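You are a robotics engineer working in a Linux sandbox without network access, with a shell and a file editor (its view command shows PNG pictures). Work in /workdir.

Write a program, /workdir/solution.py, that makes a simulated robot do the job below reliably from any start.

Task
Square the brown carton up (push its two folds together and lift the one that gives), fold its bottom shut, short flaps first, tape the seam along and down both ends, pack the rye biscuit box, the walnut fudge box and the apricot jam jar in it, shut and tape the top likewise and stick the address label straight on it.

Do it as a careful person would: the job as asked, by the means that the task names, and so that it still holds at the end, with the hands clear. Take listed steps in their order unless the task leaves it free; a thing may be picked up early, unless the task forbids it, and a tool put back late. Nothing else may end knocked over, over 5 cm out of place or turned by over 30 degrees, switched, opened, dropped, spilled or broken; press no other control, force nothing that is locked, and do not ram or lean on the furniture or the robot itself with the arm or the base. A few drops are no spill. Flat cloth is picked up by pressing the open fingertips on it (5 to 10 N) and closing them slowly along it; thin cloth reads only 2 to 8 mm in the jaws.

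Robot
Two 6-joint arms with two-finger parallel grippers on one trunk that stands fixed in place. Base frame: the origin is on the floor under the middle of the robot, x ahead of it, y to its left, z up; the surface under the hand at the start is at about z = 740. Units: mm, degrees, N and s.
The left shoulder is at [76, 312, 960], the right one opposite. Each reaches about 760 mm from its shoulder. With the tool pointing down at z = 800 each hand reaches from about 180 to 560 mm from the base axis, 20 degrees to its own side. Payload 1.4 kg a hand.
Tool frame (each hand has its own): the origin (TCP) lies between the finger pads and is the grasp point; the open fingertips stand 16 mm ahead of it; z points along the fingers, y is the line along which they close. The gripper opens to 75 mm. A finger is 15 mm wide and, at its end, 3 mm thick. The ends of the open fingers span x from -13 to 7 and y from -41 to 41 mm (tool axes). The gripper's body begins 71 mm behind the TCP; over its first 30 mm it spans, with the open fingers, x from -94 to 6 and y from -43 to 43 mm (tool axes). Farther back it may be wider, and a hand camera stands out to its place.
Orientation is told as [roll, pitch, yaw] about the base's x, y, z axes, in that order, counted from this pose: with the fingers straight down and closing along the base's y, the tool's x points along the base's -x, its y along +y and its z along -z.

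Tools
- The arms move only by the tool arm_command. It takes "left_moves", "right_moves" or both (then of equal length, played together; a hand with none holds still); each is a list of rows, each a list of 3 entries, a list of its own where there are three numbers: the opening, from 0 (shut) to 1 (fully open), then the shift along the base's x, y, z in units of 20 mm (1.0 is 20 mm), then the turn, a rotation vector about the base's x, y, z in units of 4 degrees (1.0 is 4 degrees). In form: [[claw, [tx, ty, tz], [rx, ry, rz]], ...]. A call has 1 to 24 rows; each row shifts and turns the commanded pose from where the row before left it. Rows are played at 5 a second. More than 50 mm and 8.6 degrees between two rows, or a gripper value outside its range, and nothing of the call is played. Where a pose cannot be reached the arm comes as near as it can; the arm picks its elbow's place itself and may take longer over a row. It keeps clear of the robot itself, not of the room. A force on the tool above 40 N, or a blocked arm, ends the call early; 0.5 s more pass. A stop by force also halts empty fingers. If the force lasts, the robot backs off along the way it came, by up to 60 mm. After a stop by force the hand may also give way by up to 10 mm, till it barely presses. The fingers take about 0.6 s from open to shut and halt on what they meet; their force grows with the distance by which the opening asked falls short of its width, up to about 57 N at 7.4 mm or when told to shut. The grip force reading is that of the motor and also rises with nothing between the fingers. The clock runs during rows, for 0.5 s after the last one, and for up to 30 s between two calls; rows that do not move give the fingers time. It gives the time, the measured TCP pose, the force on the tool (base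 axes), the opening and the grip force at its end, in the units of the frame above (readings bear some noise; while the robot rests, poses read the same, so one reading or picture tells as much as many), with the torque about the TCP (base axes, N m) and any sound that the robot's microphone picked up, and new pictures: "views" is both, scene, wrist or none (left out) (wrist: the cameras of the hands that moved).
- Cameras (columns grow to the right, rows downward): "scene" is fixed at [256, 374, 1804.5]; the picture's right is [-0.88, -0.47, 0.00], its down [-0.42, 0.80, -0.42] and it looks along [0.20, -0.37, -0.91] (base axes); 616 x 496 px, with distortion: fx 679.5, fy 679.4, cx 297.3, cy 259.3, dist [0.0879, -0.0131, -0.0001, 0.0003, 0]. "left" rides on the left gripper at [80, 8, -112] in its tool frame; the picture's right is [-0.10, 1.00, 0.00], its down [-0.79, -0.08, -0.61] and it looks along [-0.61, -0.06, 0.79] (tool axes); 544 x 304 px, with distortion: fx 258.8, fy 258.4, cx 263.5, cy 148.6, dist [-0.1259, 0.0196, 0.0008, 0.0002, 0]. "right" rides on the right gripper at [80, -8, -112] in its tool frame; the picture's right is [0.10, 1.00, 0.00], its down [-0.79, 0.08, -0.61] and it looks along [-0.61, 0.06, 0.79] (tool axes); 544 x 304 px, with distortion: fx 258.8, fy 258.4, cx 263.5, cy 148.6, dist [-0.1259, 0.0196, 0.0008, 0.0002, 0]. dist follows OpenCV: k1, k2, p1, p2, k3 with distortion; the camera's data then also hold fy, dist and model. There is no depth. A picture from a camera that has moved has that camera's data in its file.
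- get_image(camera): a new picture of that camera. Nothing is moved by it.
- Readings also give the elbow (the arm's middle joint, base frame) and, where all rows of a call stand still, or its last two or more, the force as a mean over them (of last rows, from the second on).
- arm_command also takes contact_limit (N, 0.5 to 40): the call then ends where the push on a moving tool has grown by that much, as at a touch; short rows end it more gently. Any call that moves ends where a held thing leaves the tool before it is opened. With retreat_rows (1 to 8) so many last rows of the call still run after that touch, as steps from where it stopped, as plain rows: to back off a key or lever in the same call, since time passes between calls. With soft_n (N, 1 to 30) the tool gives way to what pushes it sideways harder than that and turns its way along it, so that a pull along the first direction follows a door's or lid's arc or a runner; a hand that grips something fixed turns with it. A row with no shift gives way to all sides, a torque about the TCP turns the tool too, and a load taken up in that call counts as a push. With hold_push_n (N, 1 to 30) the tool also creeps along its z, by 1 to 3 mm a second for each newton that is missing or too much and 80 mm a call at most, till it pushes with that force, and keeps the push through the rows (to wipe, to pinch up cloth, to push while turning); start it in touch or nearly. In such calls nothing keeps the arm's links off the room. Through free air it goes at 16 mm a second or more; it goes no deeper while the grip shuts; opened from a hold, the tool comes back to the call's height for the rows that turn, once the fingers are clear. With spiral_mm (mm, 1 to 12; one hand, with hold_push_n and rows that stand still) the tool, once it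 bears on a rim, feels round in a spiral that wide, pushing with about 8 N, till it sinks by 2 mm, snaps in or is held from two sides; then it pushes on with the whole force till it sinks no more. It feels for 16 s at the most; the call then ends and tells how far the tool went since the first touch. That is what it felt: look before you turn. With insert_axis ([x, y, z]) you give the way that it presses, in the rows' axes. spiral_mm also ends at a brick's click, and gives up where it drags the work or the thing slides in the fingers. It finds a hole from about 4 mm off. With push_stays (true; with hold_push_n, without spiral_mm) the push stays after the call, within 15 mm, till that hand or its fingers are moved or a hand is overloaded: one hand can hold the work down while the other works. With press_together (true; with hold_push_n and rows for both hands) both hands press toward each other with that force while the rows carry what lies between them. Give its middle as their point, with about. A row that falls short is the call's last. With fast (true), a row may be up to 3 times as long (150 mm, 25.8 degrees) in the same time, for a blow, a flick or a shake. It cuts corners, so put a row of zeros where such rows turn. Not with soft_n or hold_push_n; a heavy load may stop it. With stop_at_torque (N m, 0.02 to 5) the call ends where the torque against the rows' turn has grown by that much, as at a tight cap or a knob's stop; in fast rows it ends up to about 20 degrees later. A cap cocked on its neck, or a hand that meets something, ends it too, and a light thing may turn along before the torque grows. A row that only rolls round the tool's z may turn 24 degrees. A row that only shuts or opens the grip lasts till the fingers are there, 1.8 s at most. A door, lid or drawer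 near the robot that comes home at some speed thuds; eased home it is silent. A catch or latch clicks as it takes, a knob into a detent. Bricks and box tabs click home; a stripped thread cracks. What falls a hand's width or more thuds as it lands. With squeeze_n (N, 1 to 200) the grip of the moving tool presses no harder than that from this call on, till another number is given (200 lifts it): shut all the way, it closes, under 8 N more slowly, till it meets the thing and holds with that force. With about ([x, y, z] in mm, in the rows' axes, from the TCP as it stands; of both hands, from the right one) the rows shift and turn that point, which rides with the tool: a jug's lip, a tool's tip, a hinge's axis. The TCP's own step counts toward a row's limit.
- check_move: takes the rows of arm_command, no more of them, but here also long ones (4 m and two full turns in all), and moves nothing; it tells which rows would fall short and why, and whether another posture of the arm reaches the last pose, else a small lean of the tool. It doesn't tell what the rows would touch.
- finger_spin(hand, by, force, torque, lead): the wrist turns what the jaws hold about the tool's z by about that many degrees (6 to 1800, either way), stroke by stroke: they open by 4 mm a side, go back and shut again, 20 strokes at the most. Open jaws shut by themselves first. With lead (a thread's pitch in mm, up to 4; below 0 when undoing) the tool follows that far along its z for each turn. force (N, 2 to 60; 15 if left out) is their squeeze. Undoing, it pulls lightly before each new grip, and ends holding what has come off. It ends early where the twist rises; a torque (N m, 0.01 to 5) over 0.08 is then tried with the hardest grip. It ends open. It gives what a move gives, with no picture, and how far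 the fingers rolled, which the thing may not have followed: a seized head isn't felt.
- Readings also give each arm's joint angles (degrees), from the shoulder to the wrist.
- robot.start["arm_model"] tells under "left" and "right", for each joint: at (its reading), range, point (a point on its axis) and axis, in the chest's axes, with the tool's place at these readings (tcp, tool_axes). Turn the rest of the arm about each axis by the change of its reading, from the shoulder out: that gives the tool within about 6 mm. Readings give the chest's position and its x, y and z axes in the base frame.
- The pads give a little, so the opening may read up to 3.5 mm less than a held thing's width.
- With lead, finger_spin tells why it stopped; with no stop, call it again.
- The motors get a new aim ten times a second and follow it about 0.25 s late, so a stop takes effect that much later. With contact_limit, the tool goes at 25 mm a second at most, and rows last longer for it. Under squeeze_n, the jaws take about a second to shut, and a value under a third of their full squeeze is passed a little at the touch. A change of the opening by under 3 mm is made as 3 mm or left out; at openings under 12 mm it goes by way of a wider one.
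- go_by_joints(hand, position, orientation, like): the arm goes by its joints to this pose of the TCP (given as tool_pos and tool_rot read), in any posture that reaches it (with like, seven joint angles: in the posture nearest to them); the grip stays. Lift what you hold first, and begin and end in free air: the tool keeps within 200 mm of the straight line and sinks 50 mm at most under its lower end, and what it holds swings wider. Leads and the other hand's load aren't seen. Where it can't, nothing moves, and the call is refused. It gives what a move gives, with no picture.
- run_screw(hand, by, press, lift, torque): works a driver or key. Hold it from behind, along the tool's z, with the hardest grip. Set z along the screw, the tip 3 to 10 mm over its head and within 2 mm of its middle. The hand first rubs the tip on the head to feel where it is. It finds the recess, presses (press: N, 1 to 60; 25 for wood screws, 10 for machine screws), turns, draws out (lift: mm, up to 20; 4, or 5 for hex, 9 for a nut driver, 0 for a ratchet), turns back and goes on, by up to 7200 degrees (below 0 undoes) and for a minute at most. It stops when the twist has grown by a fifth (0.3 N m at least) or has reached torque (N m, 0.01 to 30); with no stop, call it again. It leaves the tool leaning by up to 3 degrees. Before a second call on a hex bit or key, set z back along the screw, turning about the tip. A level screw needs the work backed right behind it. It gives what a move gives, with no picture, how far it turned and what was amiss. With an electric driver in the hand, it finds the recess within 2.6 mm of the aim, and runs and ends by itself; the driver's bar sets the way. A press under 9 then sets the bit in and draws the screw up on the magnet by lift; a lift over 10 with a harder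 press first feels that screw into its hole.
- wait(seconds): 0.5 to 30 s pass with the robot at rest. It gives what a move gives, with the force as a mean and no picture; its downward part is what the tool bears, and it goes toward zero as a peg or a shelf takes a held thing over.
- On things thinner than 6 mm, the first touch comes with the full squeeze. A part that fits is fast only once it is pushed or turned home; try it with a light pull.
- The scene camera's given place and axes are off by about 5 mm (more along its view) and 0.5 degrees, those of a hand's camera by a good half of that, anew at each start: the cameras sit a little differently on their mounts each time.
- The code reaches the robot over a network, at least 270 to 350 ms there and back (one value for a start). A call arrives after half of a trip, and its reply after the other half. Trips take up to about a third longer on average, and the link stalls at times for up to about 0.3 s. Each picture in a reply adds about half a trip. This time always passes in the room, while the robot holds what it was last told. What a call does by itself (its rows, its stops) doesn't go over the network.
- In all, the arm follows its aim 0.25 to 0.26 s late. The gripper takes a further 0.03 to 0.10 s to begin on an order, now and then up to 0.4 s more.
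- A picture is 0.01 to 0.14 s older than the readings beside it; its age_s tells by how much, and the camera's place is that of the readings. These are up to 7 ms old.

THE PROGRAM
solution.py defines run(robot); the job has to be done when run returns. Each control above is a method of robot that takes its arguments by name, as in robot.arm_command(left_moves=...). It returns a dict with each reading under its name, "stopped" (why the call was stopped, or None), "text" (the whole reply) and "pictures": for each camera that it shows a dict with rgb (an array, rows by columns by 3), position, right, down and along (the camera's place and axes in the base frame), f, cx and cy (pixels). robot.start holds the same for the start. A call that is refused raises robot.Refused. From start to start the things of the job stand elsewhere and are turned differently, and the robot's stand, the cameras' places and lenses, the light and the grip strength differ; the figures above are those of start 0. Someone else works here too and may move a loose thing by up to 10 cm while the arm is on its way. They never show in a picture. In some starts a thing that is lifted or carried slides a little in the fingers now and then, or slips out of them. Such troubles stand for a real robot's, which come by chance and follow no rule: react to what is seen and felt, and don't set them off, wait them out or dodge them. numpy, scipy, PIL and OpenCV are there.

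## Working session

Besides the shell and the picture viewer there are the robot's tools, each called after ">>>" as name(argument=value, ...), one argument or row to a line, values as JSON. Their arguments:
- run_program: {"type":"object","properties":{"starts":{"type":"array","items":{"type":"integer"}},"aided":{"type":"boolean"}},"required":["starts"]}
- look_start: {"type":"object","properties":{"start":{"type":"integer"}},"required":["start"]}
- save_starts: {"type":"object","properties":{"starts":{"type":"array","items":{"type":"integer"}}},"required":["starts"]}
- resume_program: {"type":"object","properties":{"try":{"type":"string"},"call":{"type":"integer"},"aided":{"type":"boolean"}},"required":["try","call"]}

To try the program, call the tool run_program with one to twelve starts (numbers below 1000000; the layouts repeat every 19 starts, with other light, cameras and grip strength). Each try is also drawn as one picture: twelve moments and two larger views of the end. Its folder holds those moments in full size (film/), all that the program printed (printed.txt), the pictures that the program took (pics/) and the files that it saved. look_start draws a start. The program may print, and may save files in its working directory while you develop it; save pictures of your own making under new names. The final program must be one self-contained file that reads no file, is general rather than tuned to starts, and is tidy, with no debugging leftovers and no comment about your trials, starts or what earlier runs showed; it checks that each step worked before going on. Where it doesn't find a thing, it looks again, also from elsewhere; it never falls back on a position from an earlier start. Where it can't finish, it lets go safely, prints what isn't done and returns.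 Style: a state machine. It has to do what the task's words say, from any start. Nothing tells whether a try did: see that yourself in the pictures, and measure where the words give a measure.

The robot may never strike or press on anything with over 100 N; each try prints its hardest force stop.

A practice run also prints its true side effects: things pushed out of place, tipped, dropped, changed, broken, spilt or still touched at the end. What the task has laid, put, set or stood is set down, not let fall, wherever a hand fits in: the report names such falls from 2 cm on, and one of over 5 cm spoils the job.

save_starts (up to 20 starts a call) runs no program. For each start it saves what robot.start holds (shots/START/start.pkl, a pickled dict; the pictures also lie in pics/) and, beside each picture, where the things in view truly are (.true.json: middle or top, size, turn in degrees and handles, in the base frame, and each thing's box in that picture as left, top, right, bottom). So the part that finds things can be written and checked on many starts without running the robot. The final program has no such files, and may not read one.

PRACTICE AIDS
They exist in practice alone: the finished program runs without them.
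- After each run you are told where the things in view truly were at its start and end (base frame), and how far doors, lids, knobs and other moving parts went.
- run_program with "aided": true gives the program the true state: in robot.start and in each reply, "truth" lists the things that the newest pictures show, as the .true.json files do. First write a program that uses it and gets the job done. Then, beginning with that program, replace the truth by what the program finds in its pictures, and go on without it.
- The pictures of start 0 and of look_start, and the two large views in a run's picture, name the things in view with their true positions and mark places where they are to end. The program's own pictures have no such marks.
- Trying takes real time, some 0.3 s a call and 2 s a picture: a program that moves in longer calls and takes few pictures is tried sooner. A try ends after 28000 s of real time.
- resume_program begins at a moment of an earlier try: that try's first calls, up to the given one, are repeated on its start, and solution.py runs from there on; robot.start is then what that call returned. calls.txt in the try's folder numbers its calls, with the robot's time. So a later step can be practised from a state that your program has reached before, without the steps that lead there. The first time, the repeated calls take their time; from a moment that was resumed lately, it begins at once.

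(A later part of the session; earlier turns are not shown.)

>>> run_program(
  starts=[58,61,62,63,65,66,71,73,57,59],
  aided=true,
)

```text
start 58: the program ran to its end; ended at 333 s after 134 calls; force stops 0; side effects: none; picture: runs/131_start58/film.png
truly, at the start (base frame, mm): brown carton middle [340.0, 103.0, 742.0], turned -119.0 degrees; rye biscuit box middle [361.0, 371.0, 760.0], turned 61.0 degrees; brown carton inside top [299.0, 126.0, 818.0], turned -119.0 degrees; walnut fudge box middle [221.0, 379.0, 758.0], turned -113.0 degrees; apricot jam jar middle [464.0, 309.0, 765.0], turned -80.0 degrees; address label middle [389.0, -215.0, 815.0], turned -92.0 degrees; brown carton back wall middle [267.0, -28.0, 751.0], turned to 178.0 degrees (shut 90.0, open 0.0); brown carton back bottom flap middle [188.0, 16.0, 751.0], turned to 0.0 degrees (shut 90.0, open 0.0); brown carton back top flap middle [347.0, -72.0, 751.0], turned to 0.0 degrees (shut 90.0, open 0.0); brown carton left bottom flap middle [276.0, 168.0, 748.0], turned to 0.0 degrees (shut 90.0, open 0.0); brown carton left wall middle [353.0, 125.0, 748.0], turned to 2.0 degrees (shut 90.0, open 0.0); brown carton front bottom flap middle [261.0, 147.0, 742.0], turned to 0.0 degrees (shut 90.0, open 0.0); brown carton front top flap middle [420.0, 59.0, 742.0], turned to 0.0 degrees (shut 90.0, open 0.0); brown carton left top flap middle [429.0, 83.0, 748.0], turned to 0.0 degrees (shut 90.0, open 0.0); label feeder middle [419.0, -216.0, 777.0], turned -92.0 degrees; parcel leaflet middle [653.0, 90.0, 873.0], turned -90.0 degrees
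truly, at the end (base frame, mm): brown carton middle [356.0, -52.0, 869.0], turned -35.0 degrees; rye biscuit box middle [359.0, 490.0, 760.0], turned 36.0 degrees; brown carton inside top [400.0, 11.0, 916.0], turned -35.0 degrees; walnut fudge box middle [221.0, 379.0, 758.0], turned -113.0 degrees; address label middle [389.0, -215.0, 815.0], turned -92.0 degrees; brown carton front bottom flap middle [356.0, -52.0, 960.0], turned to 0.2 degrees (shut 90.0, open 0.0); brown carton left bottom flap middle [319.0, 68.0, 956.0], turned to 0.0 degrees (shut 90.0, open 0.0); brown carton back bottom flap middle [447.0, 70.0, 960.0], turned to 3.5 degrees (shut 90.0, open 0.0); brown carton right bottom flap middle [486.0, -48.0, 956.0], turned to -0.0 degrees (shut 90.0, open 0.0); brown carton left wall middle [319.0, 68.0, 869.0], turned to 88.1 degrees (shut 90.0, open 0.0); brown carton back wall middle [448.0, 72.0, 869.0], turned to 91.9 degrees (shut 90.0, open 0.0); brown carton right wall middle [486.0, -48.0, 869.0], turned to 88.1 degrees (shut 90.0, open 0.0); brown carton left top flap middle [319.0, 68.0, 782.0], turned to 1.3 degrees (shut 90.0, open 0.0); brown carton front top flap middle [357.0, -51.0, 778.0], turned to 1.3 degrees (shut 90.0, open 0.0); brown carton back top flap middle [448.0, 71.0, 778.0], turned to 0.5 degrees (shut 90.0, open 0.0); label feeder middle [419.0, -216.0, 777.0], turned -92.0 degrees
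truly, parts that move: brown carton back wall turns from 90 (shut) to 0 (open) degrees: 178 at the start, 45 to 178 on the way, 91.9 at the end; brown carton back bottom flap turns from 90 (shut) to 0 (open) degrees: 0 at the start, -43.6 to 25.6 on the way, 3.5 at the end; brown carton back top flap turns from 90 (shut) to 0 (open) degrees: 0 at the start, 0 to 0.7 on the way, 0.5 at the end; brown carton left bottom flap turns from 90 (shut) to 0 (open) degrees: 0 at the start, 0 to 0 on the way, 0 at the end; brown carton left wall turns from 90 (shut) to 0 (open) degrees: 2 at the start, 2 to 135 on the way, 88.1 at the end; brown carton front bottom flap turns from 90 (shut) to 0 (open) degrees: 0 at the start, 0 to 0.2 on the way, 0.2 at the end; brown carton front top flap turns from 90 (shut) to 0 (open) degrees: 0 at the start, 0 to 1.3 on the way, 1.3 at the end; brown carton left top flap turns from 90 (shut) to 0 (open) degrees: 0 at the start, 0 to 4.6 on the way, 1.3 at the end
 survey fl(5,1) fe(5,1) gu(4,3) ry(4,-1) wa(5,0) ap(4,0)
37 make_room; 75 make_room; 75 square;  [103] look flat ca NO true(360,210,-93) err(1,-1,0) s55/260 l0/151 r0/115 l17/130 r0/116 s27/243
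103 overbend; 115 stand_up;    [123] ['stopped in row 6 (right hand): the held thing left the tool; the commanded pose is now the']
128 place_carton; 134 turn_gun; todo ['fold and tape the bottom', 'pack the rye biscuit box', 'pack the walnut fudge box', 'pack the apricot jam jar', 'fold and tape the top', 'put the tape gun back', 'stick the label on'] 202s cpu 25

start 61: the program ran to its end; ended at 476 s after 187 calls; force stops 0; side effects: none; picture: runs/131_start61/film.png
truly, at the start (base frame, mm): brown carton middle [410.0, 197.0, 742.0], turned -85.0 degrees; rye biscuit box middle [387.0, 397.0, 760.0], turned 87.0 degrees; brown carton inside top [363.0, 193.0, 818.0], turned -85.0 degrees; walnut fudge box middle [269.0, 373.0, 758.0], turned 120.0 degrees; apricot jam jar middle [472.0, 416.0, 765.0], turned -69.0 degrees; address label middle [440.0, -148.0, 815.0], turned -90.0 degrees; brown carton back bottom flap middle [332.0, 40.0, 751.0], turned to 0.0 degrees (shut 90.0, open 0.0); brown carton back wall middle [423.0, 48.0, 751.0], turned to 178.0 degrees (shut 90.0, open 0.0); brown carton front bottom flap middle [319.0, 190.0, 742.0], turned to 0.0 degrees (shut 90.0, open 0.0); brown carton left bottom flap middle [321.0, 215.0, 748.0], turned to 0.0 degrees (shut 90.0, open 0.0); brown carton left wall middle [408.0, 222.0, 748.0], turned to 2.0 degrees (shut 90.0, open 0.0); brown carton back top flap middle [514.0, 56.0, 751.0], turned to 0.0 degrees (shut 90.0, open 0.0); label feeder middle [471.0, -148.0, 777.0], turned -90.0 degrees; brown carton front top flap middle [501.0, 205.0, 742.0], turned to 0.0 degrees (shut 90.0, open 0.0); brown carton left top flap middle [495.0, 230.0, 748.0], turned to 0.0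 degrees (shut 90.0, open 0.0); parcel leaflet middle [691.0, 33.0, 873.0], turned -95.0 degrees
truly, at the end (base frame, mm): brown carton middle [382.0, -15.0, 869.0], turned -28.0 degrees; rye biscuit box middle [355.0, 473.0, 760.0], turned 112.0 degrees; brown carton inside top [417.0, 53.0, 916.0], turned -28.0 degrees; walnut fudge box middle [267.0, 431.0, 758.0], turned 120.0 degrees; address label middle [440.0, -148.0, 815.0], turned -90.0 degrees; brown carton front bottom flap middle [382.0, -15.0, 960.0], turned to 0.5 degrees (shut 90.0, open 0.0); brown carton left bottom flap middle [331.0, 98.0, 956.0], turned to 0.0 degrees (shut 90.0, open 0.0); brown carton back bottom flap middle [458.0, 114.0, 960.0], turned to 5.9 degrees (shut 90.0, open 0.0); brown carton right bottom flap middle [511.0, 4.0, 956.0], turned to 0.1 degrees (shut 90.0, open 0.0); brown carton left wall middle [331.0, 98.0, 869.0], turned to 86.8 degrees (shut 90.0, open 0.0); brown carton back wall middle [460.0, 117.0, 869.0], turned to 93.2 degrees (shut 90.0, open 0.0); brown carton right wall middle [511.0, 4.0, 869.0], turned to 86.8 degrees (shut 90.0, open 0.0); brown carton left top flap middle [331.0, 98.0, 782.0], turned to 1.2 degrees (shut 90.0, open 0.0); brown carton front top flap middle [382.0, -15.0, 778.0], turned to 0.6 degrees (shut 90.0, open 0.0); label feeder middle [471.0, -148.0, 777.0], turned -90.0 degrees; brown carton back top flap middle [460.0, 117.0, 778.0], turned to 0.1 degrees (shut 90.0, open 0.0)
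truly, parts that move: brown carton back bottom flap turns from 90 (shut) to 0 (open) degrees: 0 at the start, -29.5 to 31.1 on the way, 5.9 at the end; brown carton back wall turns from 90 (shut) to 0 (open) degrees: 178 at the start, 45 to 178 on the way, 93.2 at the end; brown carton front bottom flap turns from 90 (shut) to 0 (open) degrees: 0 at the start, 0 to 0.6 on the way, 0.5 at the end; brown carton left bottom flap turns from 90 (shut) to 0 (open) degrees: 0 at the start, 0 to 0 on the way, 0 at the end; brown carton left wall turns from 90 (shut) to 0 (open) degrees: 2 at the start, 2 to 135 on the way, 86.8 at the end; brown carton back top flap turns from 90 (shut) to 0 (open) degrees: 0 at the start, -0.5 to 0.2 on the way, 0.1 at the end; brown carton front top flap turns from 90 (shut) to 0 (open) degrees: 0 at the start, 0 to 0.6 on the way, 0.6 at the end; brown carton left top flap turns from 90 (shut) to 0 (open) degrees: 0 at the start, 0 to 5.4 on the way, 1.2 at the end
 survey fl(15,-4) fe(6,-7) gu(1,-3) ry(19,-5) wa(19,-3) ap(18,-7)
37 make_room;  [40] look walnut  NO true(269,373,120) err(19,-3,-1) l8/43 s11/21 s10/21 l8/43 l8/43 s11/21
 [59] look rye bis 1.00 true(387,397,87) err(21,-5,-1) l33/33 s0/0
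make_room: the rye biscuit box is not in the fingers
  TROUBLE 62 
63 recover; 66 find_carton;  [74] look lying c NO true(410,197,-85,-,-) err(15,-4,-1,-,-) s32/173 l1/57 r12/138 l25/77 r11/152 s53/241
74 make_room; 112 make_room; 112 square;  [141] look flat ca NO true(376,222,-93) err(21,-7,2) s84/195 l11/115 r0/91 l17/115 r0/96 s83/195
141 overbend; 153 stand_up;    [161] ['stopped in row 8 (right hand): the held thing left the tool; the commanded pose is now the']
   [162] ['stopped in row 6 (right hand): the held thing left the tool; the commanded pose is now the']
167 place_carton; 182 place_carton; 187 turn_gun; todo ['fold and tape the bottom', 'pack the rye biscuit box', 'pack the walnut fudge box', 'pack the apricot jam jar', 'fold and tape the top', 'put the tape gun back', 'stick the label on'] 279s cpu 53

start 62: the program ran to its end; ended at 449 s after 150 calls; force stops 0; side effects: none; picture: runs/131_start62/film.png
truly, at the start (base frame, mm): brown carton middle [350.0, 81.0, 742.0], turned -110.0 degrees; rye biscuit box middle [416.0, 293.0, 760.0], turned -73.0 degrees; brown carton inside top [306.0, 97.0, 818.0], turned -110.0 degrees; walnut fudge box middle [315.0, 315.0, 758.0], turned -76.0 degrees; apricot jam jar middle [513.0, 317.0, 765.0], turned -59.0 degrees; address label middle [439.0, -262.0, 815.0], turned -82.0 degrees; brown carton back wall middle [298.0, -60.0, 751.0], turned to 178.0 degrees (shut 90.0, open 0.0); brown carton back bottom flap middle [212.0, -28.0, 751.0], turned to 0.0 degrees (shut 90.0, open 0.0); brown carton back top flap middle [384.0, -91.0, 751.0], turned to 0.0 degrees (shut 90.0, open 0.0); brown carton front bottom flap middle [265.0, 113.0, 742.0], turned to 0.0 degrees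 (shut 90.0, open 0.0); brown carton left wall middle [359.0, 105.0, 748.0], turned to 2.0 degrees (shut 90.0, open 0.0); brown carton left bottom flap middle [277.0, 135.0, 748.0], turned to 0.0 degrees (shut 90.0, open 0.0); brown carton front top flap middle [436.0, 49.0, 742.0], turned to 0.0 degrees (shut 90.0, open 0.0); brown carton left top flap middle [441.0, 74.0, 748.0], turned to 0.0 degrees (shut 90.0, open 0.0); label feeder middle [469.0, -257.0, 777.0], turned -82.0 degrees; parcel leaflet middle [660.0, 48.0, 873.0], turned -91.0 degrees
truly, at the end (base frame, mm): brown carton middle [350.0, 81.0, 742.0], turned -110.0 degrees; rye biscuit box middle [416.0, 293.0, 760.0], turned -73.0 degrees; brown carton inside top [306.0, 97.0, 818.0], turned -110.0 degrees; walnut fudge box middle [315.0, 315.0, 758.0], turned -76.0 degrees; apricot jam jar middle [513.0, 317.0, 765.0], turned -59.0 degrees; address label middle [439.0, -262.0, 815.0], turned -82.0 degrees; red tape gun middle [428.0, -455.0, 769.0], turned -2.0 degrees; label feeder middle [469.0, -257.0, 777.0], turned -82.0 degrees; brown carton left bottom flap middle [277.0, 135.0, 748.0], turned to 0.0 degrees (shut 90.0, open 0.0); brown carton front bottom flap middle [265.0, 113.0, 742.0], turned to 0.0 degrees (shut 90.0, open 0.0)
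truly, parts that move: brown carton back wall turns from 90 (shut) to 0 (open) degrees: 178 at the start, 178 to 178 on the way, 178 at the end; brown carton back bottom flap turns from 90 (shut) to 0 (open) degrees: 0 at the start, 0 to 0 on the way, 0 at the end; brown carton back top flap turns from 90 (shut) to 0 (open) degrees: 0 at the start, 0 to 0 on the way, 0 at the end; brown carton front bottom flap turns from 90 (shut) to 0 (open) degrees: 0 at the start, 0 to 0 on the way, 0 at the end; brown carton left wall turns from 90 (shut) to 0 (open) degrees: 2 at the start, 2 to 2 on the way, 2 at the end; brown carton left bottom flap turns from 90 (shut) to 0 (open) degrees: 0 at the start, 0 to 0 on the way, 0 at the end; brown carton front top flap turns from 90 (shut) to 0 (open) degrees: 0 at the start, 0 to 0 on the way, 0 at the end; brown carton left top flap turns from 90 (shut) to 0 (open) degrees: 0 at the start, 0 to 0 on the way, 0 at the end
survey: not found: gun
  TROUBLE 38 
 survey fl(-6,9) fe(4,11) ry(-13,10) wa(-12,6) ap(-14,12)
39 recover; 39 survey; survey: not found: gun
  TROUBLE 75 
 survey fl(-6,10) fe(3,13) ry(-13,11) wa(-13,7) ap(-15,14)
76 recover; 76 survey; survey: not found: gun
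  TROUBLE 112 
 survey fl(-6,10) fe(3,13) ry(-14,11) wa(-14,8) ap(-15,14)
113 recover; 113 survey; survey: not found: gun
  TROUBLE 149 
todo ['square the carton up', 'fold and tape the bottom', 'pack the rye biscuit box', 'pack the walnut fudge box', 'pack the apricot jam jar', 'fold and tape the top', 'put the tape gun back', 'stick the label on'] 234s cpu 33

start 63: the program ran to its end; ended at 350 s after 130 calls; force stops 0; side effects: none; picture: runs/131_start63/film.png
truly, at the start (base frame, mm): brown carton middle [398.0, 174.0, 742.0], turned -99.0 degrees; rye biscuit box middle [452.0, 360.0, 760.0], turned 74.0 degrees; brown carton inside top [352.0, 181.0, 818.0], turned -99.0 degrees; walnut fudge box middle [319.0, 391.0, 758.0], turned 123.0 degrees; apricot jam jar middle [542.0, 354.0, 765.0], turned -88.0 degrees; address label middle [516.0, -134.0, 815.0], turned -96.0 degrees; brown carton back bottom flap middle [284.0, 40.0, 751.0], turned to 0.0 degrees (shut 90.0, open 0.0); brown carton back wall middle [374.0, 26.0, 751.0], turned to 178.0 degrees (shut 90.0, open 0.0); brown carton front bottom flap middle [308.0, 188.0, 742.0], turned to 0.0 degrees (shut 90.0, open 0.0); brown carton left bottom flap middle [316.0, 212.0, 748.0], turned to 0.0 degrees (shut 90.0, open 0.0); brown carton back top flap middle [464.0, 11.0, 751.0], turned to 0.0 degrees (shut 90.0, open 0.0); brown carton left wall middle [402.0, 198.0, 748.0], turned to 2.0 degrees (shut 90.0, open 0.0); brown carton front top flap middle [488.0, 159.0, 742.0], turned to 0.0 degrees (shut 90.0, open 0.0); brown carton left top flap middle [489.0, 184.0, 748.0], turned to 0.0 degrees (shut 90.0, open 0.0); label feeder middle [547.0, -137.0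, 777.0], turned -96.0 degrees; red tape gun middle [428.0, -324.0, 769.0], turned 13.0 degrees
truly, at the end (base frame, mm): brown carton middle [378.0, -49.0, 869.0], turned -29.0 degrees; rye biscuit box middle [452.0, 446.0, 760.0], turned 76.0 degrees; brown carton inside top [415.0, 19.0, 916.0], turned -29.0 degrees; walnut fudge box middle [319.0, 391.0, 758.0], turned 123.0 degrees; address label middle [516.0, -134.0, 815.0], turned -96.0 degrees; brown carton front bottom flap middle [378.0, -48.0, 960.0], turned to 0.6 degrees (shut 90.0, open 0.0); brown carton left bottom flap middle [331.0, 64.0, 956.0], turned to 0.0 degrees (shut 90.0, open 0.0); brown carton back bottom flap middle [462.0, 76.0, 960.0], turned to 4.6 degrees (shut 90.0, open 0.0); brown carton right bottom flap middle [510.0, -34.0, 956.0], turned to -0.0 degrees (shut 90.0, open 0.0); brown carton left wall middle [331.0, 64.0, 869.0], turned to 84.7 degrees (shut 90.0, open 0.0); brown carton back wall middle [463.0, 79.0, 869.0], turned to 95.3 degrees (shut 90.0, open 0.0); brown carton right wall middle [510.0, -34.0, 869.0], turned to 84.7 degrees (shut 90.0, open 0.0); brown carton front top flap middle [378.0, -48.0, 778.0], turned to 0.8 degrees (shut 90.0, open 0.0); brown carton left top flap middle [332.0, 64.0, 782.0], turned to 1.2 degrees (shut 90.0, open 0.0); brown carton back top flap middle [463.0, 79.0, 778.0], turned to -0.1 degrees (shut 90.0, open 0.0); brown carton right top flap middle [510.0, -34.0, 782.0], turned to 0.1 degrees (shut 90.0, open 0.0)
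truly, parts that move: brown carton back bottom flap turns from 90 (shut) to 0 (open) degrees: 0 at the start, -31.7 to 24.2 on the way, 4.6 at the end; brown carton back wall turns from 90 (shut) to 0 (open) degrees: 178 at the start, 45 to 178 on the way, 95.3 at the end; brown carton front bottom flap turns from 90 (shut) to 0 (open) degrees: 0 at the start, 0 to 0.7 on the way, 0.6 at the end; brown carton left bottom flap turns from 90 (shut) to 0 (open) degrees: 0 at the start, 0 to 0 on the way, 0 at the end; brown carton back top flap turns from 90 (shut) to 0 (open) degrees: 0 at the start, -0.2 to 4.5 on the way, -0.1 at the end; brown carton left wall turns from 90 (shut) to 0 (open) degrees: 2 at the start, 2 to 135 on the way, 84.7 at the end; brown carton front top flap turns from 90 (shut) to 0 (open) degrees: 0 at the start, 0 to 2.2 on the way, 0.8 at the end; brown carton left top flap turns from 90 (shut) to 0 (open) degrees: 0 at the start, 0 to 4 on the way, 1.2 at the end
 survey fl(3,6) fe(6,8) gu(8,8) ry(1,6) wa(2,4) ap(0,7)
38 make_room; make_room: the fingers came down on the rye biscuit box
  TROUBLE 46 
47 recover; 50 find_carton;  [58] look lying c NO true(398,174,-99,-,-) err(3,6,0,-,-) s81/281 l21/114 r12/127 l25/110 r5/166 s35/294
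 [58] look lying c NO true(398,174,-99,-,-) err(3,6,0,-,-) s18/204 l2/75 r6/150 l24/87 r5/167 s38/297
58 make_room; 71 square;  [100] look flat ca NO true(400,160,-100) err(2,19,1) s57/162 l0/114 r0/133 l18/122 r0/134 s22/166
100 overbend; 111 stand_up;    [119] ['stopped in row 6 (right hand): the held thing left the tool; the commanded pose is now the']
   [120] ['stopped in row 8 (right hand): the held thing left the tool; the commanded pose is now the']
125 place_carton; 130 turn_gun; todo ['fold and tape the bottom', 'pack the rye biscuit box', 'pack the walnut fudge box', 'pack the apricot jam jar', 'fold and tape the top', 'put the tape gun back', 'stick the label on'] 219s cpu 36

start 65: the program ran to its end; ended at 343 s after 140 calls; force stops 0; side effects: none; picture: runs/131_start65/film.png
truly, at the start (base frame, mm): brown carton middle [323.0, 127.0, 742.0], turned -85.0 degrees; rye biscuit box middle [366.0, 347.0, 760.0], turned 100.0 degrees; brown carton inside top [276.0, 123.0, 818.0], turned -85.0 degrees; walnut fudge box middle [228.0, 386.0, 758.0], turned -2.0 degrees; apricot jam jar middle [466.0, 367.0, 765.0], turned -105.0 degrees; address label middle [429.0, -219.0, 815.0], turned -90.0 degrees; brown carton back bottom flap middle [244.0, -30.0, 751.0], turned to 0.0 degrees (shut 90.0, open 0.0); brown carton back wall middle [335.0, -22.0, 751.0], turned to 178.0 degrees (shut 90.0, open 0.0); brown carton front bottom flap middle [232.0, 119.0, 742.0], turned to 0.0 degrees (shut 90.0, open 0.0); brown carton left bottom flap middle [234.0, 145.0, 748.0], turned to 0.0 degrees (shut 90.0, open 0.0); brown carton left wall middle [321.0, 152.0, 748.0], turned to 2.0 degrees (shut 90.0, open 0.0); brown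 carton back top flap middle [426.0, -15.0, 751.0], turned to 0.0 degrees (shut 90.0, open 0.0); brown carton front top flap middle [414.0, 135.0, 742.0], turned to 0.0 degrees (shut 90.0, open 0.0); brown carton left top flap middle [408.0, 159.0, 748.0], turned to 0.0 degrees (shut 90.0, open 0.0); label feeder middle [459.0, -219.0, 777.0], turned -90.0 degrees; parcel leaflet middle [639.0, 38.0, 873.0], turned -90.0 degrees
truly, at the end (base frame, mm): brown carton middle [364.0, -38.0, 869.0], turned -34.0 degrees; rye biscuit box middle [365.0, 494.0, 760.0], turned 100.0 degrees; brown carton inside top [406.0, 25.0, 916.0], turned -34.0 degrees; walnut fudge box middle [228.0, 386.0, 758.0], turned -2.0 degrees; apricot jam jar middle [466.0, 367.0, 765.0], turned -105.0 degrees; address label middle [429.0, -219.0, 815.0], turned -90.0 degrees; brown carton front bottom flap middle [364.0, -38.0, 960.0], turned to 0.3 degrees (shut 90.0, open 0.0); brown carton left bottom flap middle [323.0, 82.0, 956.0], turned to 0.0 degrees (shut 90.0, open 0.0); brown carton back bottom flap middle [451.0, 87.0, 960.0], turned to 1.6 degrees (shut 90.0, open 0.0); brown carton right bottom flap middle [492.0, -32.0, 956.0], turned to 0.0 degrees (shut 90.0, open 0.0); brown carton left wall middle [323.0, 82.0, 869.0], turned to 89.0 degrees (shut 90.0, open 0.0); brown carton back wall middle [451.0, 88.0, 869.0], turned to 91.0 degrees (shut 90.0, open 0.0); brown carton right wall middle [492.0, -32.0, 869.0], turned to 89.0 degrees (shut 90.0, open 0.0); brown carton left top flap middle [324.0, 81.0, 782.0], turned to 1.2 degrees (shut 90.0, open 0.0); brown carton front top flap middle [364.0, -38.0, 778.0], turned to 1.0 degrees (shut 90.0, open 0.0); brown carton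 back top flap middle [451.0, 88.0, 778.0], turned to 0.4 degrees (shut 90.0, open 0.0)
truly, parts that move: brown carton back bottom flap turns from 90 (shut) to 0 (open) degrees: 0 at the start, -42.6 to 31.5 on the way, 1.6 at the end; brown carton back wall turns from 90 (shut) to 0 (open) degrees: 178 at the start, 45 to 178 on the way, 91 at the end; brown carton front bottom flap turns from 90 (shut) to 0 (open) degrees: 0 at the start, 0 to 0.4 on the way, 0.3 at the end; brown carton left bottom flap turns from 90 (shut) to 0 (open) degrees: 0 at the start, 0 to 0 on the way, 0 at the end; brown carton left wall turns from 90 (shut) to 0 (open) degrees: 2 at the start, 2 to 135 on the way, 89 at the end; brown carton back top flap turns from 90 (shut) to 0 (open) degrees: 0 at the start, 0 to 11.1 on the way, 0.4 at the end; brown carton front top flap turns from 90 (shut) to 0 (open) degrees: 0 at the start, 0 to 1.3 on the way, 1 at the end; brown carton left top flap turns from 90 (shut) to 0 (open) degrees: 0 at the start, 0 to 5.1 on the way, 1.2 at the end
 survey fl(2,-2) fe(1,-2) gu(-1,0) ry(4,-3) wa(6,-2) ap(4,-3)
39 make_room; 64 make_room; 64 square;  [93] look flat ca NO true(339,192,-83) err(-2,-2,0) s52/169 l0/118 r0/108 l11/113 r0/108 s30/177
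93 overbend; 105 stand_up;    [113] ['stopped in row 6 (right hand): the held thing left the tool; the commanded pose is now the']
   [114] ['stopped in row 5 (right hand): the held thing left the tool; the commanded pose is now the']
119 place_carton; 135 place_carton; 140 turn_gun; todo ['fold and tape the bottom', 'pack the rye biscuit box', 'pack the walnut fudge box', 'pack the apricot jam jar', 'fold and tape the top', 'put the tape gun back', 'stick the label on'] 208s cpu 24

start 66: the program ran to its end; ended at 351 s after 149 calls; force stops 0; side effects: none; picture: runs/131_start66/film.png
truly, at the start (base frame, mm): rye biscuit box middle [464.0, 438.0, 760.0], turned -89.0 degrees; brown carton inside top [423.0, 178.0, 818.0], turned -83.0 degrees; walnut fudge box middle [321.0, 403.0, 758.0], turned 153.0 degrees; apricot jam jar middle [556.0, 411.0, 765.0], turned -73.0 degrees; address label middle [525.0, -125.0, 815.0], turned -99.0 degrees; brown carton back bottom flap middle [399.0, 24.0, 751.0], turned to 0.0 degrees (shut 90.0, open 0.0); brown carton left bottom flap middle [380.0, 198.0, 748.0], turned to 0.0 degrees (shut 90.0, open 0.0); brown carton back wall middle [489.0, 36.0, 751.0], turned to 178.0 degrees (shut 90.0, open 0.0); brown carton front bottom flap middle [379.0, 172.0, 742.0], turned to 0.0 degrees (shut 90.0, open 0.0); brown carton left wall middle [467.0, 209.0, 748.0], turned to 2.0 degrees (shut 90.0, open 0.0); label feeder middle [556.0, -129.0, 777.0], turned -99.0 degrees; brown carton back top flap middle [580.0, 47.0, 751.0], turned to 0.0 degrees (shut 90.0, open 0.0); brown carton left top flap middle [554.0, 220.0, 748.0], turned to 0.0 degrees (shut 90.0, open 0.0); brown carton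 front top flap middle [561.0, 196.0, 742.0], turned to 0.0 degrees (shut 90.0, open 0.0); red tape gun middle [462.0, -321.0, 769.0], turned 9.0 degrees
truly, at the end (base frame, mm): brown carton middle [384.0, -28.0, 869.0], turned -30.0 degrees; rye biscuit box middle [464.0, 497.0, 760.0], turned -89.0 degrees; brown carton inside top [423.0, 39.0, 916.0], turned -30.0 degrees; apricot jam jar middle [555.0, 440.0, 765.0], turned -73.0 degrees; address label middle [525.0, -125.0, 815.0], turned -99.0 degrees; brown carton front bottom flap middle [385.0, -28.0, 960.0], turned to 0.6 degrees (shut 90.0, open 0.0); brown carton left bottom flap middle [338.0, 88.0, 956.0], turned to 0.0 degrees (shut 90.0, open 0.0); brown carton back bottom flap middle [466.0, 98.0, 960.0], turned to 5.8 degrees (shut 90.0, open 0.0); brown carton right bottom flap middle [514.0, -14.0, 956.0], turned to 0.1 degrees (shut 90.0, open 0.0); brown carton left wall middle [338.0, 88.0, 869.0], turned to 87.0 degrees (shut 90.0, open 0.0); brown carton back wall middle [467.0, 101.0, 869.0], turned to 93.0 degrees (shut 90.0, open 0.0); brown carton right wall middle [514.0, -14.0, 869.0], turned to 87.0 degrees (shut 90.0, open 0.0); brown carton left top flap middle [338.0, 87.0, 782.0], turned to 1.2 degrees (shut 90.0, open 0.0); brown carton front top flap middle [385.0, -27.0, 778.0], turned to 1.3 degrees (shut 90.0, open 0.0); brown carton back top flap middle [467.0, 101.0, 778.0], turned to 0.1 degrees (shut 90.0, open 0.0); brown carton right top flap middle [514.0, -14.0, 782.0], turned to 0.1 degrees (shut 90.0, open 0.0)
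truly, parts that move: brown carton back bottom flap turns from 90 (shut) to 0 (open) degrees: 0 at the start, -37.3 to 31.2 on the way, 5.8 at the end; brown carton left bottom flap turns from 90 (shut) to 0 (open) degrees: 0 at the start, 0 to 0 on the way, 0 at the end; brown carton back wall turns from 90 (shut) to 0 (open) degrees: 178 at the start, 45 to 178 on the way, 93 at the end; brown carton front bottom flap turns from 90 (shut) to 0 (open) degrees: 0 at the start, 0 to 0.7 on the way, 0.6 at the end; brown carton left wall turns from 90 (shut) to 0 (open) degrees: 2 at the start, 2 to 135 on the way, 87 at the end; brown carton back top flap turns from 90 (shut) to 0 (open) degrees: 0 at the start, -0.2 to 0.1 on the way, 0.1 at the end; brown carton left top flap turns from 90 (shut) to 0 (open) degrees: 0 at the start, 0 to 6.7 on the way, 1.2 at the end; brown carton front top flap turns from 90 (shut) to 0 (open) degrees: 0 at the start, 0 to 1.3 on the way, 1.3 at the end
 survey fl(6,-7) fe(-2,-9) gu(-6,-5) ry(12,-8) wa(13,-5) ap(10,-11)
36 make_room; 75 make_room; 75 square;  [104] look flat ca NO true(442,208,-93) err(5,-5,-1) s92/184 l0/109 r0/98 l11/111 r0/97 s34/173
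104 overbend; 116 stand_up;    [124] ['stopped in row 8 (right hand): the held thing left the tool; the commanded pose is now the']
   [128] ["right hand out of reach, approached as far as the arm can: row 1 (row 1: the arm can't tak"]
129 place_carton; 144 place_carton; 149 turn_gun; todo ['fold and tape the bottom', 'pack the rye biscuit box', 'pack the walnut fudge box', 'pack the apricot jam jar', 'fold and tape the top', 'put the tape gun back', 'stick the label on'] 204s cpu 26

start 71: the program ran to its end; ended at 346 s after 122 calls; force stops 0; side effects: none; picture: runs/131_start71/film.png
truly, at the start (base frame, mm): brown carton middle [344.0, 83.0, 742.0], turned -83.0 degrees; rye biscuit box middle [333.0, 250.0, 760.0], turned -179.0 degrees; brown carton inside top [297.0, 78.0, 818.0], turned -83.0 degrees; walnut fudge box middle [223.0, 294.0, 758.0], turned -80.0 degrees; apricot jam jar middle [456.0, 313.0, 765.0], turned -113.0 degrees; address label middle [401.0, -246.0, 815.0], turned -87.0 degrees; brown carton back bottom flap middle [271.0, -76.0, 751.0], turned to 0.0 degrees (shut 90.0, open 0.0); brown carton front bottom flap middle [253.0, 73.0, 742.0], turned to 0.0 degrees (shut 90.0, open 0.0); brown carton left bottom flap middle [254.0, 98.0, 748.0], turned to 0.0 degrees (shut 90.0, open 0.0); brown carton back wall middle [362.0, -65.0, 751.0], turned to 178.0 degrees (shut 90.0, open 0.0); brown carton left wall middle [341.0, 108.0, 748.0], turned to 2.0 degrees (shut 90.0, open 0.0); brown carton left top flap middle [428.0, 119.0, 748.0], turned to 0.0 degrees (shut 90.0, open 0.0); brown carton back top flap middle [453.0, -54.0, 751.0], turned to 0.0 degrees (shut 90.0, open 0.0); brown carton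 front top flap middle [435.0, 94.0, 742.0], turned to 0.0 degrees (shut 90.0, open 0.0); label feeder middle [431.0, -244.0, 777.0], turned -87.0 degrees; parcel leaflet middle [669.0, -6.0, 873.0], turned -94.0 degrees
truly, at the end (base frame, mm): brown carton middle [344.0, 83.0, 742.0], turned -83.0 degrees; rye biscuit box middle [331.0, 428.0, 760.0], turned -179.0 degrees; brown carton inside top [297.0, 78.0, 818.0], turned -83.0 degrees; walnut fudge box middle [217.0, 293.0, 758.0], turned -81.0 degrees; apricot jam jar middle [497.0, 234.0, 765.0], turned -105.0 degrees; address label middle [401.0, -246.0, 815.0], turned -87.0 degrees; brown carton left top flap middle [428.0, 119.0, 748.0], turned to 0.0 degrees (shut 90.0, open 0.0); red tape gun middle [363.0, -420.0, 769.0], turned -7.0 degrees; brown carton front top flap middle [435.0, 94.0, 742.0], turned to 0.0 degrees (shut 90.0, open 0.0); brown carton left wall middle [341.0, 108.0, 748.0], turned to 2.0 degrees (shut 90.0, open 0.0); brown carton left bottom flap middle [254.0, 98.0, 748.0], turned to 0.0 degrees (shut 90.0, open 0.0); brown carton front bottom flap middle [253.0, 73.0, 742.0], turned to 0.0 degrees (shut 90.0, open 0.0); label feeder middle [431.0, -244.0, 777.0], turned -87.0 degrees; brown carton back top flap middle [453.0, -54.0, 751.0], turned to 0.0 degrees (shut 90.0, open 0.0); parcel leaflet middle [669.0, -6.0, 873.0], turned -94.0 degrees; brown carton back wall middle [362.0, -65.0, 751.0], turned to 178.0 degrees (shut 90.0, open 0.0)
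truly, parts that move: brown carton back bottom flap turns from 90 (shut) to 0 (open) degrees: 0 at the start, 0 to 0 on the way, 0 at the end; brown carton front bottom flap turns from 90 (shut) to 0 (open) degrees: 0 at the start, 0 to 0 on the way, 0 at the end; brown carton left bottom flap turns from 90 (shut) to 0 (open) degrees: 0 at the start, 0 to 0 on the way, 0 at the end; brown carton back wall turns from 90 (shut) to 0 (open) degrees: 178 at the start, 178 to 178 on the way, 178 at the end; brown carton left wall turns from 90 (shut) to 0 (open) degrees: 2 at the start, 2 to 2 on the way, 2 at the end; brown carton left top flap turns from 90 (shut) to 0 (open) degrees: 0 at the start, 0 to 0 on the way, 0 at the end; brown carton back top flap turns from 90 (shut) to 0 (open) degrees: 0 at the start, 0 to 0 on the way, 0 at the end; brown carton front top flap turns from 90 (shut) to 0 (open) degrees: 0 at the start, 0 to 0 on the way, 0 at the end
 survey fl(6,2) fe(5,1) gu(3,3) ap(6,-1) ry(8,1) wa(8,2)
39 make_room; make_room: the walnut fudge box is not in the fingers
  TROUBLE 48 
49 recover; 52 find_carton;  [60] look lying c NO true(344,83,-83,-,-) err(7,2,0,-,-) s126/297 l3/140 r21/148 l33/166 r24/151 s16/360
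 [60] look lying c NO true(344,83,-83,-,-) err(7,2,0,-,-) s40/250 l11/90 r2/181 l18/92 r2/189 s51/295
60 make_room; make_room: the walnut fudge box is not in the fingers
  TROUBLE 69 
70 recover; 73 find_carton;  [81] look lying c NO true(344,83,-83,-,-) err(6,2,0,-,-) s118/296 l3/139 r20/142 l36/153 r23/153 s15/345
 [81] look lying c NO true(344,83,-83,-,-) err(6,2,0,-,-) s40/248 l11/119 r1/224 l18/96 r1/190 s53/315
81 make_room; make_room: the walnut fudge box is not in the fingers
  TROUBLE 90 
91 recover; 94 find_carton;  [102] look lying c NO true(344,83,-83,-,-) err(7,2,0,-,-) s122/297 l3/141 r20/154 l22/128 r12/104 s76/292
 [102] look lying c NO true(344,83,-83,-,-) err(7,2,0,-,-) s40/234 l13/84 r1/187 l18/89 r1/187 s38/250
102 make_room;  [121] look apricot NO true(497,234,-105) err(-32,79,0) l0/55 s0/0 s0/0 l0/55 l0/55 s0/0
make_room: the apricot jam jar is not where it was
  TROUBLE 121 
todo ['square the carton up', 'fold and tape the bottom', 'pack the rye biscuit box', 'pack the walnut fudge box', 'pack the apricot jam jar', 'fold and tape the top', 'put the tape gun back', 'stick the label on'] 229s cpu 72

start 73: the program ran to its end; ended at 305 s after 125 calls; force stops 0; side effects: none; picture: runs/131_start73/film.png
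truly, at the start (base frame, mm): brown carton middle [361.0, 63.0, 742.0], turned -112.0 degrees; rye biscuit box middle [381.0, 315.0, 760.0], turned -87.0 degrees; brown carton inside top [318.0, 81.0, 818.0], turned -112.0 degrees; walnut fudge box middle [277.0, 370.0, 758.0], turned 43.0 degrees; apricot jam jar middle [477.0, 348.0, 765.0], turned -60.0 degrees; address label middle [448.0, -188.0, 815.0], turned -97.0 degrees; brown carton back bottom flap middle [221.0, -42.0, 751.0], turned to 0.0 degrees (shut 90.0, open 0.0); brown carton back wall middle [306.0, -76.0, 751.0], turned to 178.0 degrees (shut 90.0, open 0.0); brown carton front bottom flap middle [277.0, 97.0, 742.0], turned to 0.0 degrees (shut 90.0, open 0.0); brown carton back top flap middle [391.0, -110.0, 751.0], turned to 0.0 degrees (shut 90.0, open 0.0); brown carton left bottom flap middle [290.0, 119.0, 748.0], turned to 0.0 degrees (shut 90.0, open 0.0); brown carton left wall middle [371.0, 86.0, 748.0], turned to 2.0 degrees (shut 90.0, open 0.0); brown carton front top flap middle [446.0, 29.0, 742.0], turned to 0.0 degrees (shut 90.0, open 0.0); brown carton left top flap middle [452.0, 54.0, 748.0], turned to 0.0 degrees (shut 90.0, open 0.0); label feeder middle [478.0, -192.0, 777.0], turned -97.0 degrees
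truly, at the end (base frame, mm): brown carton middle [412.0, -52.0, 869.0], turned -30.0 degrees; rye biscuit box middle [381.0, 315.0, 760.0], turned -87.0 degrees; brown carton inside top [451.0, 14.0, 916.0], turned -30.0 degrees; walnut fudge box middle [277.0, 370.0, 758.0], turned 43.0 degrees; apricot jam jar middle [477.0, 348.0, 765.0], turned -60.0 degrees; address label middle [448.0, -188.0, 815.0], turned -97.0 degrees; brown carton front bottom flap middle [413.0, -52.0, 960.0], turned to 1.0 degrees (shut 90.0, open 0.0); brown carton left bottom flap middle [361.0, 66.0, 956.0], turned to -1.0 degrees (shut 90.0, open 0.0); brown carton back bottom flap middle [484.0, 77.0, 960.0], turned to 9.1 degrees (shut 90.0, open 0.0); brown carton right bottom flap middle [538.0, -36.0, 956.0], turned to 0.1 degrees (shut 90.0, open 0.0); brown carton left wall middle [362.0, 66.0, 869.0], turned to 90.7 degrees (shut 90.0, open 0.0); brown carton back wall middle [487.0, 82.0, 869.0], turned to 89.3 degrees (shut 90.0, open 0.0); brown carton right wall middle [538.0, -36.0, 869.0], turned to 90.7 degrees (shut 90.0, open 0.0); label feeder middle [478.0, -192.0, 777.0], turned -97.0 degrees; brown carton front top flap middle [413.0, -51.0, 778.0], turned to 2.8 degrees (shut 90.0, open 0.0); brown carton left top flap middle [362.0, 65.0, 782.0], turned to 1.2 degrees (shut 90.0, open 0.0)
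truly, parts that move: brown carton back bottom flap turns from 90 (shut) to 0 (open) degrees: 0 at the start, -30.1 to 34.7 on the way, 9.1 at the end; brown carton back wall turns from 90 (shut) to 0 (open) degrees: 178 at the start, 45 to 178 on the way, 89.3 at the end; brown carton front bottom flap turns from 90 (shut) to 0 (open) degrees: 0 at the start, 0 to 1.6 on the way, 1 at the end; brown carton back top flap turns from 90 (shut) to 0 (open) degrees: 0 at the start, -12.4 to 3.8 on the way, 0.1 at the end; brown carton left bottom flap turns from 90 (shut) to 0 (open) degrees: 0 at the start, -1 to 0 on the way, -1 at the end; brown carton left wall turns from 90 (shut) to 0 (open) degrees: 2 at the start, 2 to 135 on the way, 90.7 at the end; brown carton front top flap turns from 90 (shut) to 0 (open) degrees: 0 at the start, 0 to 2.8 on the way, 2.8 at the end; brown carton left top flap turns from 90 (shut) to 0 (open) degrees: 0 at the start, 0 to 5.1 on the way, 1.2 at the end
 survey fl(-3,0) fe(-3,1) gu(-3,2) ry(-5,-1) wa(-4,-2) ap(-5,0)
39 make_room; 51 make_room; 51 square;  [80] look flat ca NO true(360,64,-109) err(-3,-4,1) s63/179 l0/124 r0/107 l21/121 r0/112 s50/182
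80 overbend; 91 stand_up;    [99] ['stopped in row 9 (right hand): the held thing left the tool; the commanded pose is now the']
104 place_carton; 120 place_carton; 125 turn_gun; todo ['fold and tape the bottom', 'pack the rye biscuit box', 'pack the walnut fudge box', 'pack the apricot jam jar', 'fold and tape the top', 'put the tape gun back', 'stick the label on'] 184s cpu 23

start 57: the program ran to its end; ended at 288 s after 111 calls; force stops 0; side effects: none; picture: runs/131_start57/film.png
truly, at the start (base frame, mm): brown carton middle [464.0, -25.0, 742.0], turned -94.0 degrees; rye biscuit box middle [474.0, 175.0, 760.0], turned -97.0 degrees; brown carton inside top [417.0, -22.0, 818.0], turned -94.0 degrees; walnut fudge box middle [352.0, 171.0, 758.0], turned -72.0 degrees; apricot jam jar middle [603.0, 168.0, 765.0], turned -63.0 degrees; address label middle [590.0, -358.0, 815.0], turned -83.0 degrees; brown carton back bottom flap middle [364.0, -169.0, 751.0], turned to 0.0 degrees (shut 90.0, open 0.0); brown carton front bottom flap middle [373.0, -20.0, 742.0], turned to 0.0 degrees (shut 90.0, open 0.0); brown carton left bottom flap middle [379.0, 5.0, 748.0], turned to 0.0 degrees (shut 90.0, open 0.0); brown carton back wall middle [455.0, -175.0, 751.0], turned to 178.0 degrees (shut 90.0, open 0.0); brown carton left wall middle [466.0, 0.0, 748.0], turned to 2.0 degrees (shut 90.0, open 0.0); brown carton back top flap middle [546.0, -181.0, 751.0], turned to 0.0 degrees (shut 90.0, open 0.0); brown carton front top flap middle [555.0, -31.0, 742.0], turned to 0.0 degrees (shut 90.0, open 0.0); brown carton left top flap middle [553.0, -6.0, 748.0], turned to 0.0 degrees (shut 90.0, open 0.0); label feeder middle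 [621.0, -354.0, 777.0], turned -83.0 degrees
truly, at the end (base frame, mm): brown carton middle [402.0, -94.0, 869.0], turned -29.0 degrees; rye biscuit box middle [475.0, 264.0, 760.0], turned -96.0 degrees; brown carton inside top [440.0, -27.0, 916.0], turned -29.0 degrees; walnut fudge box middle [352.0, 171.0, 758.0], turned -72.0 degrees; apricot jam jar middle [603.0, 168.0, 765.0], turned -63.0 degrees; address label middle [590.0, -358.0, 815.0], turned -83.0 degrees; brown carton front bottom flap middle [402.0, -94.0, 960.0], turned to 0.5 degrees (shut 90.0, open 0.0); brown carton back bottom flap middle [473.0, 38.0, 960.0], turned to 5.9 degrees (shut 90.0, open 0.0); brown carton left bottom flap middle [350.0, 24.0, 956.0], turned to 0.0 degrees (shut 90.0, open 0.0); brown carton right bottom flap middle [527.0, -76.0, 956.0], turned to -0.0 degrees (shut 90.0, open 0.0); brown carton back wall middle [475.0, 41.0, 869.0], turned to 89.1 degrees (shut 90.0, open 0.0); brown carton left wall middle [350.0, 24.0, 869.0], turned to 90.9 degrees (shut 90.0, open 0.0); brown carton right wall middle [528.0, -76.0, 869.0], turned to 90.9 degrees (shut 90.0, open 0.0); brown carton front top flap middle [403.0, -91.0, 778.0], turned to 4.1 degrees (shut 90.0, open 0.0); brown carton left top flap middle [351.0, 23.0, 782.0], turned to 1.2 degrees (shut 90.0, open 0.0); brown carton back top flap middle [475.0, 41.0, 778.0], turned to 0.6 degrees (shut 90.0, open 0.0)
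truly, parts that move: brown carton back bottom flap turns from 90 (shut) to 0 (open) degrees: 0 at the start, -36.2 to 26.9 on the way, 5.9 at the end; brown carton front bottom flap turns from 90 (shut) to 0 (open) degrees: 0 at the start, 0 to 0.6 on the way, 0.5 at the end; brown carton left bottom flap turns from 90 (shut) to 0 (open) degrees: 0 at the start, 0 to 0 on the way, 0 at the end; brown carton back wall turns from 90 (shut) to 0 (open) degrees: 178 at the start, 45 to 178 on the way, 89.1 at the end; brown carton left wall turns from 90 (shut) to 0 (open) degrees: 2 at the start, 2 to 135 on the way, 90.9 at the end; brown carton back top flap turns from 90 (shut) to 0 (open) degrees: 0 at the start, 0 to 3 on the way, 0.6 at the end; brown carton front top flap turns from 90 (shut) to 0 (open) degrees: 0 at the start, 0 to 4.1 on the way, 4.1 at the end; brown carton left top flap turns from 90 (shut) to 0 (open) degrees: 0 at the start, 0 to 5 on the way, 1.2 at the end
 survey fl(11,2) fe(14,4) gu(14,4) ry(9,2) wa(9,1) ap(7,3)
38 make_room; 51 square;  [80] look flat ca NO true(466,-27,-94) err(9,4,1) s67/173 l0/108 r0/139 l12/109 r11/125 s32/166
80 overbend; 92 stand_up;    [100] ['stopped in row 8 (right hand): the held thing left the tool; the commanded pose is now the']
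105 place_carton; 111 turn_gun; todo ['fold and tape the bottom', 'pack the rye biscuit box', 'pack the walnut fudge box', 'pack the apricot jam jar', 'fold and tape the top', 'put the tape gun back', 'stick the label on'] 165s cpu 19

start 59: the program ran to its end; ended at 296 s after 112 calls; force stops 0; side effects: none; picture: runs/131_start59/film.png
truly, at the start (base frame, mm): brown carton middle [382.0, 147.0, 742.0], turned -86.0 degrees; rye biscuit box middle [450.0, 390.0, 760.0], turned -90.0 degrees; brown carton inside top [335.0, 144.0, 818.0], turned -86.0 degrees; walnut fudge box middle [356.0, 426.0, 758.0], turned 100.0 degrees; apricot jam jar middle [545.0, 380.0, 765.0], turned -90.0 degrees; address label middle [535.0, -170.0, 815.0], turned -90.0 degrees; brown carton back bottom flap middle [301.0, -8.0, 751.0], turned to 0.0 degrees (shut 90.0, open 0.0); brown carton back wall middle [392.0, -2.0, 751.0], turned to 178.0 degrees (shut 90.0, open 0.0); brown carton front bottom flap middle [291.0, 141.0, 742.0], turned to 0.0 degrees (shut 90.0, open 0.0); brown carton left bottom flap middle [293.0, 167.0, 748.0], turned to 0.0 degrees (shut 90.0, open 0.0); brown carton left wall middle [380.0, 172.0, 748.0], turned to 2.0 degrees (shut 90.0, open 0.0); brown carton back top flap middle [483.0, 4.0, 751.0], turned to 0.0 degrees (shut 90.0, open 0.0); brown carton front top flap middle [473.0, 153.0, 742.0], turned to 0.0 degrees (shut 90.0, open 0.0); brown carton left top flap middle [468.0, 178.0, 748.0], turned to 0.0 degrees (shut 90.0, open 0.0); label feeder middle [565.0, -170.0, 777.0], turned -90.0 degrees; red tape gun middle [436.0, -305.0, 769.0], turned 0.0 degrees
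truly, at the end (base frame, mm): brown carton middle [403.0, -37.0, 869.0], turned -29.0 degrees; rye biscuit box middle [450.0, 390.0, 760.0], turned -90.0 degrees; brown carton inside top [440.0, 30.0, 916.0], turned -29.0 degrees; walnut fudge box middle [356.0, 426.0, 758.0], turned 100.0 degrees; apricot jam jar middle [545.0, 380.0, 765.0], turned -90.0 degrees; address label middle [535.0, -170.0, 815.0], turned -90.0 degrees; brown carton front bottom flap middle [403.0, -37.0, 960.0], turned to 0.7 degrees (shut 90.0, open 0.0); brown carton left bottom flap middle [352.0, 80.0, 956.0], turned to 0.0 degrees (shut 90.0, open 0.0); brown carton back bottom flap middle [477.0, 93.0, 960.0], turned to 6.0 degrees (shut 90.0, open 0.0); brown carton right bottom flap middle [529.0, -21.0, 956.0], turned to -0.0 degrees (shut 90.0, open 0.0); brown carton left wall middle [352.0, 80.0, 869.0], turned to 89.7 degrees (shut 90.0, open 0.0); brown carton back wall middle [479.0, 96.0, 869.0], turned to 90.3 degrees (shut 90.0, open 0.0); brown carton right wall middle [529.0, -20.0, 869.0], turned to 89.7 degrees (shut 90.0, open 0.0); brown carton left top flap middle [353.0, 79.0, 782.0], turned to 1.3 degrees (shut 90.0, open 0.0); brown carton front top flap middle [403.0, -37.0, 778.0], turned to 0.8 degrees (shut 90.0, open 0.0); brown carton back top flap middle [479.0, 96.0, 778.0], turned to 0.6 degrees (shut 90.0, open 0.0)
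truly, parts that move: brown carton back bottom flap turns from 90 (shut) to 0 (open) degrees: 0 at the start, -29.9 to 31.7 on the way, 6 at the end; brown carton back wall turns from 90 (shut) to 0 (open) degrees: 178 at the start, 45 to 178 on the way, 90.3 at the end; brown carton front bottom flap turns from 90 (shut) to 0 (open) degrees: 0 at the start, 0 to 0.7 on the way, 0.7 at the end; brown carton left bottom flap turns from 90 (shut) to 0 (open) degrees: 0 at the start, 0 to 0 on the way, 0 at the end; brown carton left wall turns from 90 (shut) to 0 (open) degrees: 2 at the start, 2 to 135 on the way, 89.7 at the end; brown carton back top flap turns from 90 (shut) to 0 (open) degrees: 0 at the start, -0.2 to 10 on the way, 0.6 at the end; brown carton front top flap turns from 90 (shut) to 0 (open) degrees: 0 at the start, 0 to 0.8 on the way, 0.8 at the end; brown carton left top flap turns from 90 (shut) to 0 (open) degrees: 0 at the start, 0 to 3.7 on the way, 1.3 at the end
 survey fl(-4,3) fe(-5,2) gu(-7,3) ry(-3,1) wa(-3,1) ap(-4,0)
37 make_room; 37 square;  [66] look flat ca NO true(383,148,-87) err(-5,0,1) s80/196 l18/108 r9/144 l22/107 r11/143 s71/196
66 overbend; 78 stand_up;    [86] ['stopped in row 10 (right hand): the held thing left the tool; the commanded pose is now th']
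   [87] ['stopped in row 4 (right hand): the held thing left the tool; the commanded pose is now the']
92 place_carton; 107 place_carton; 112 turn_gun; todo ['fold and tape the bottom', 'pack the rye biscuit box', 'pack the walnut fudge box', 'pack the apricot jam jar', 'fold and tape the top', 'put the tape gun back', 'stick the label on'] 170s cpu 18
```

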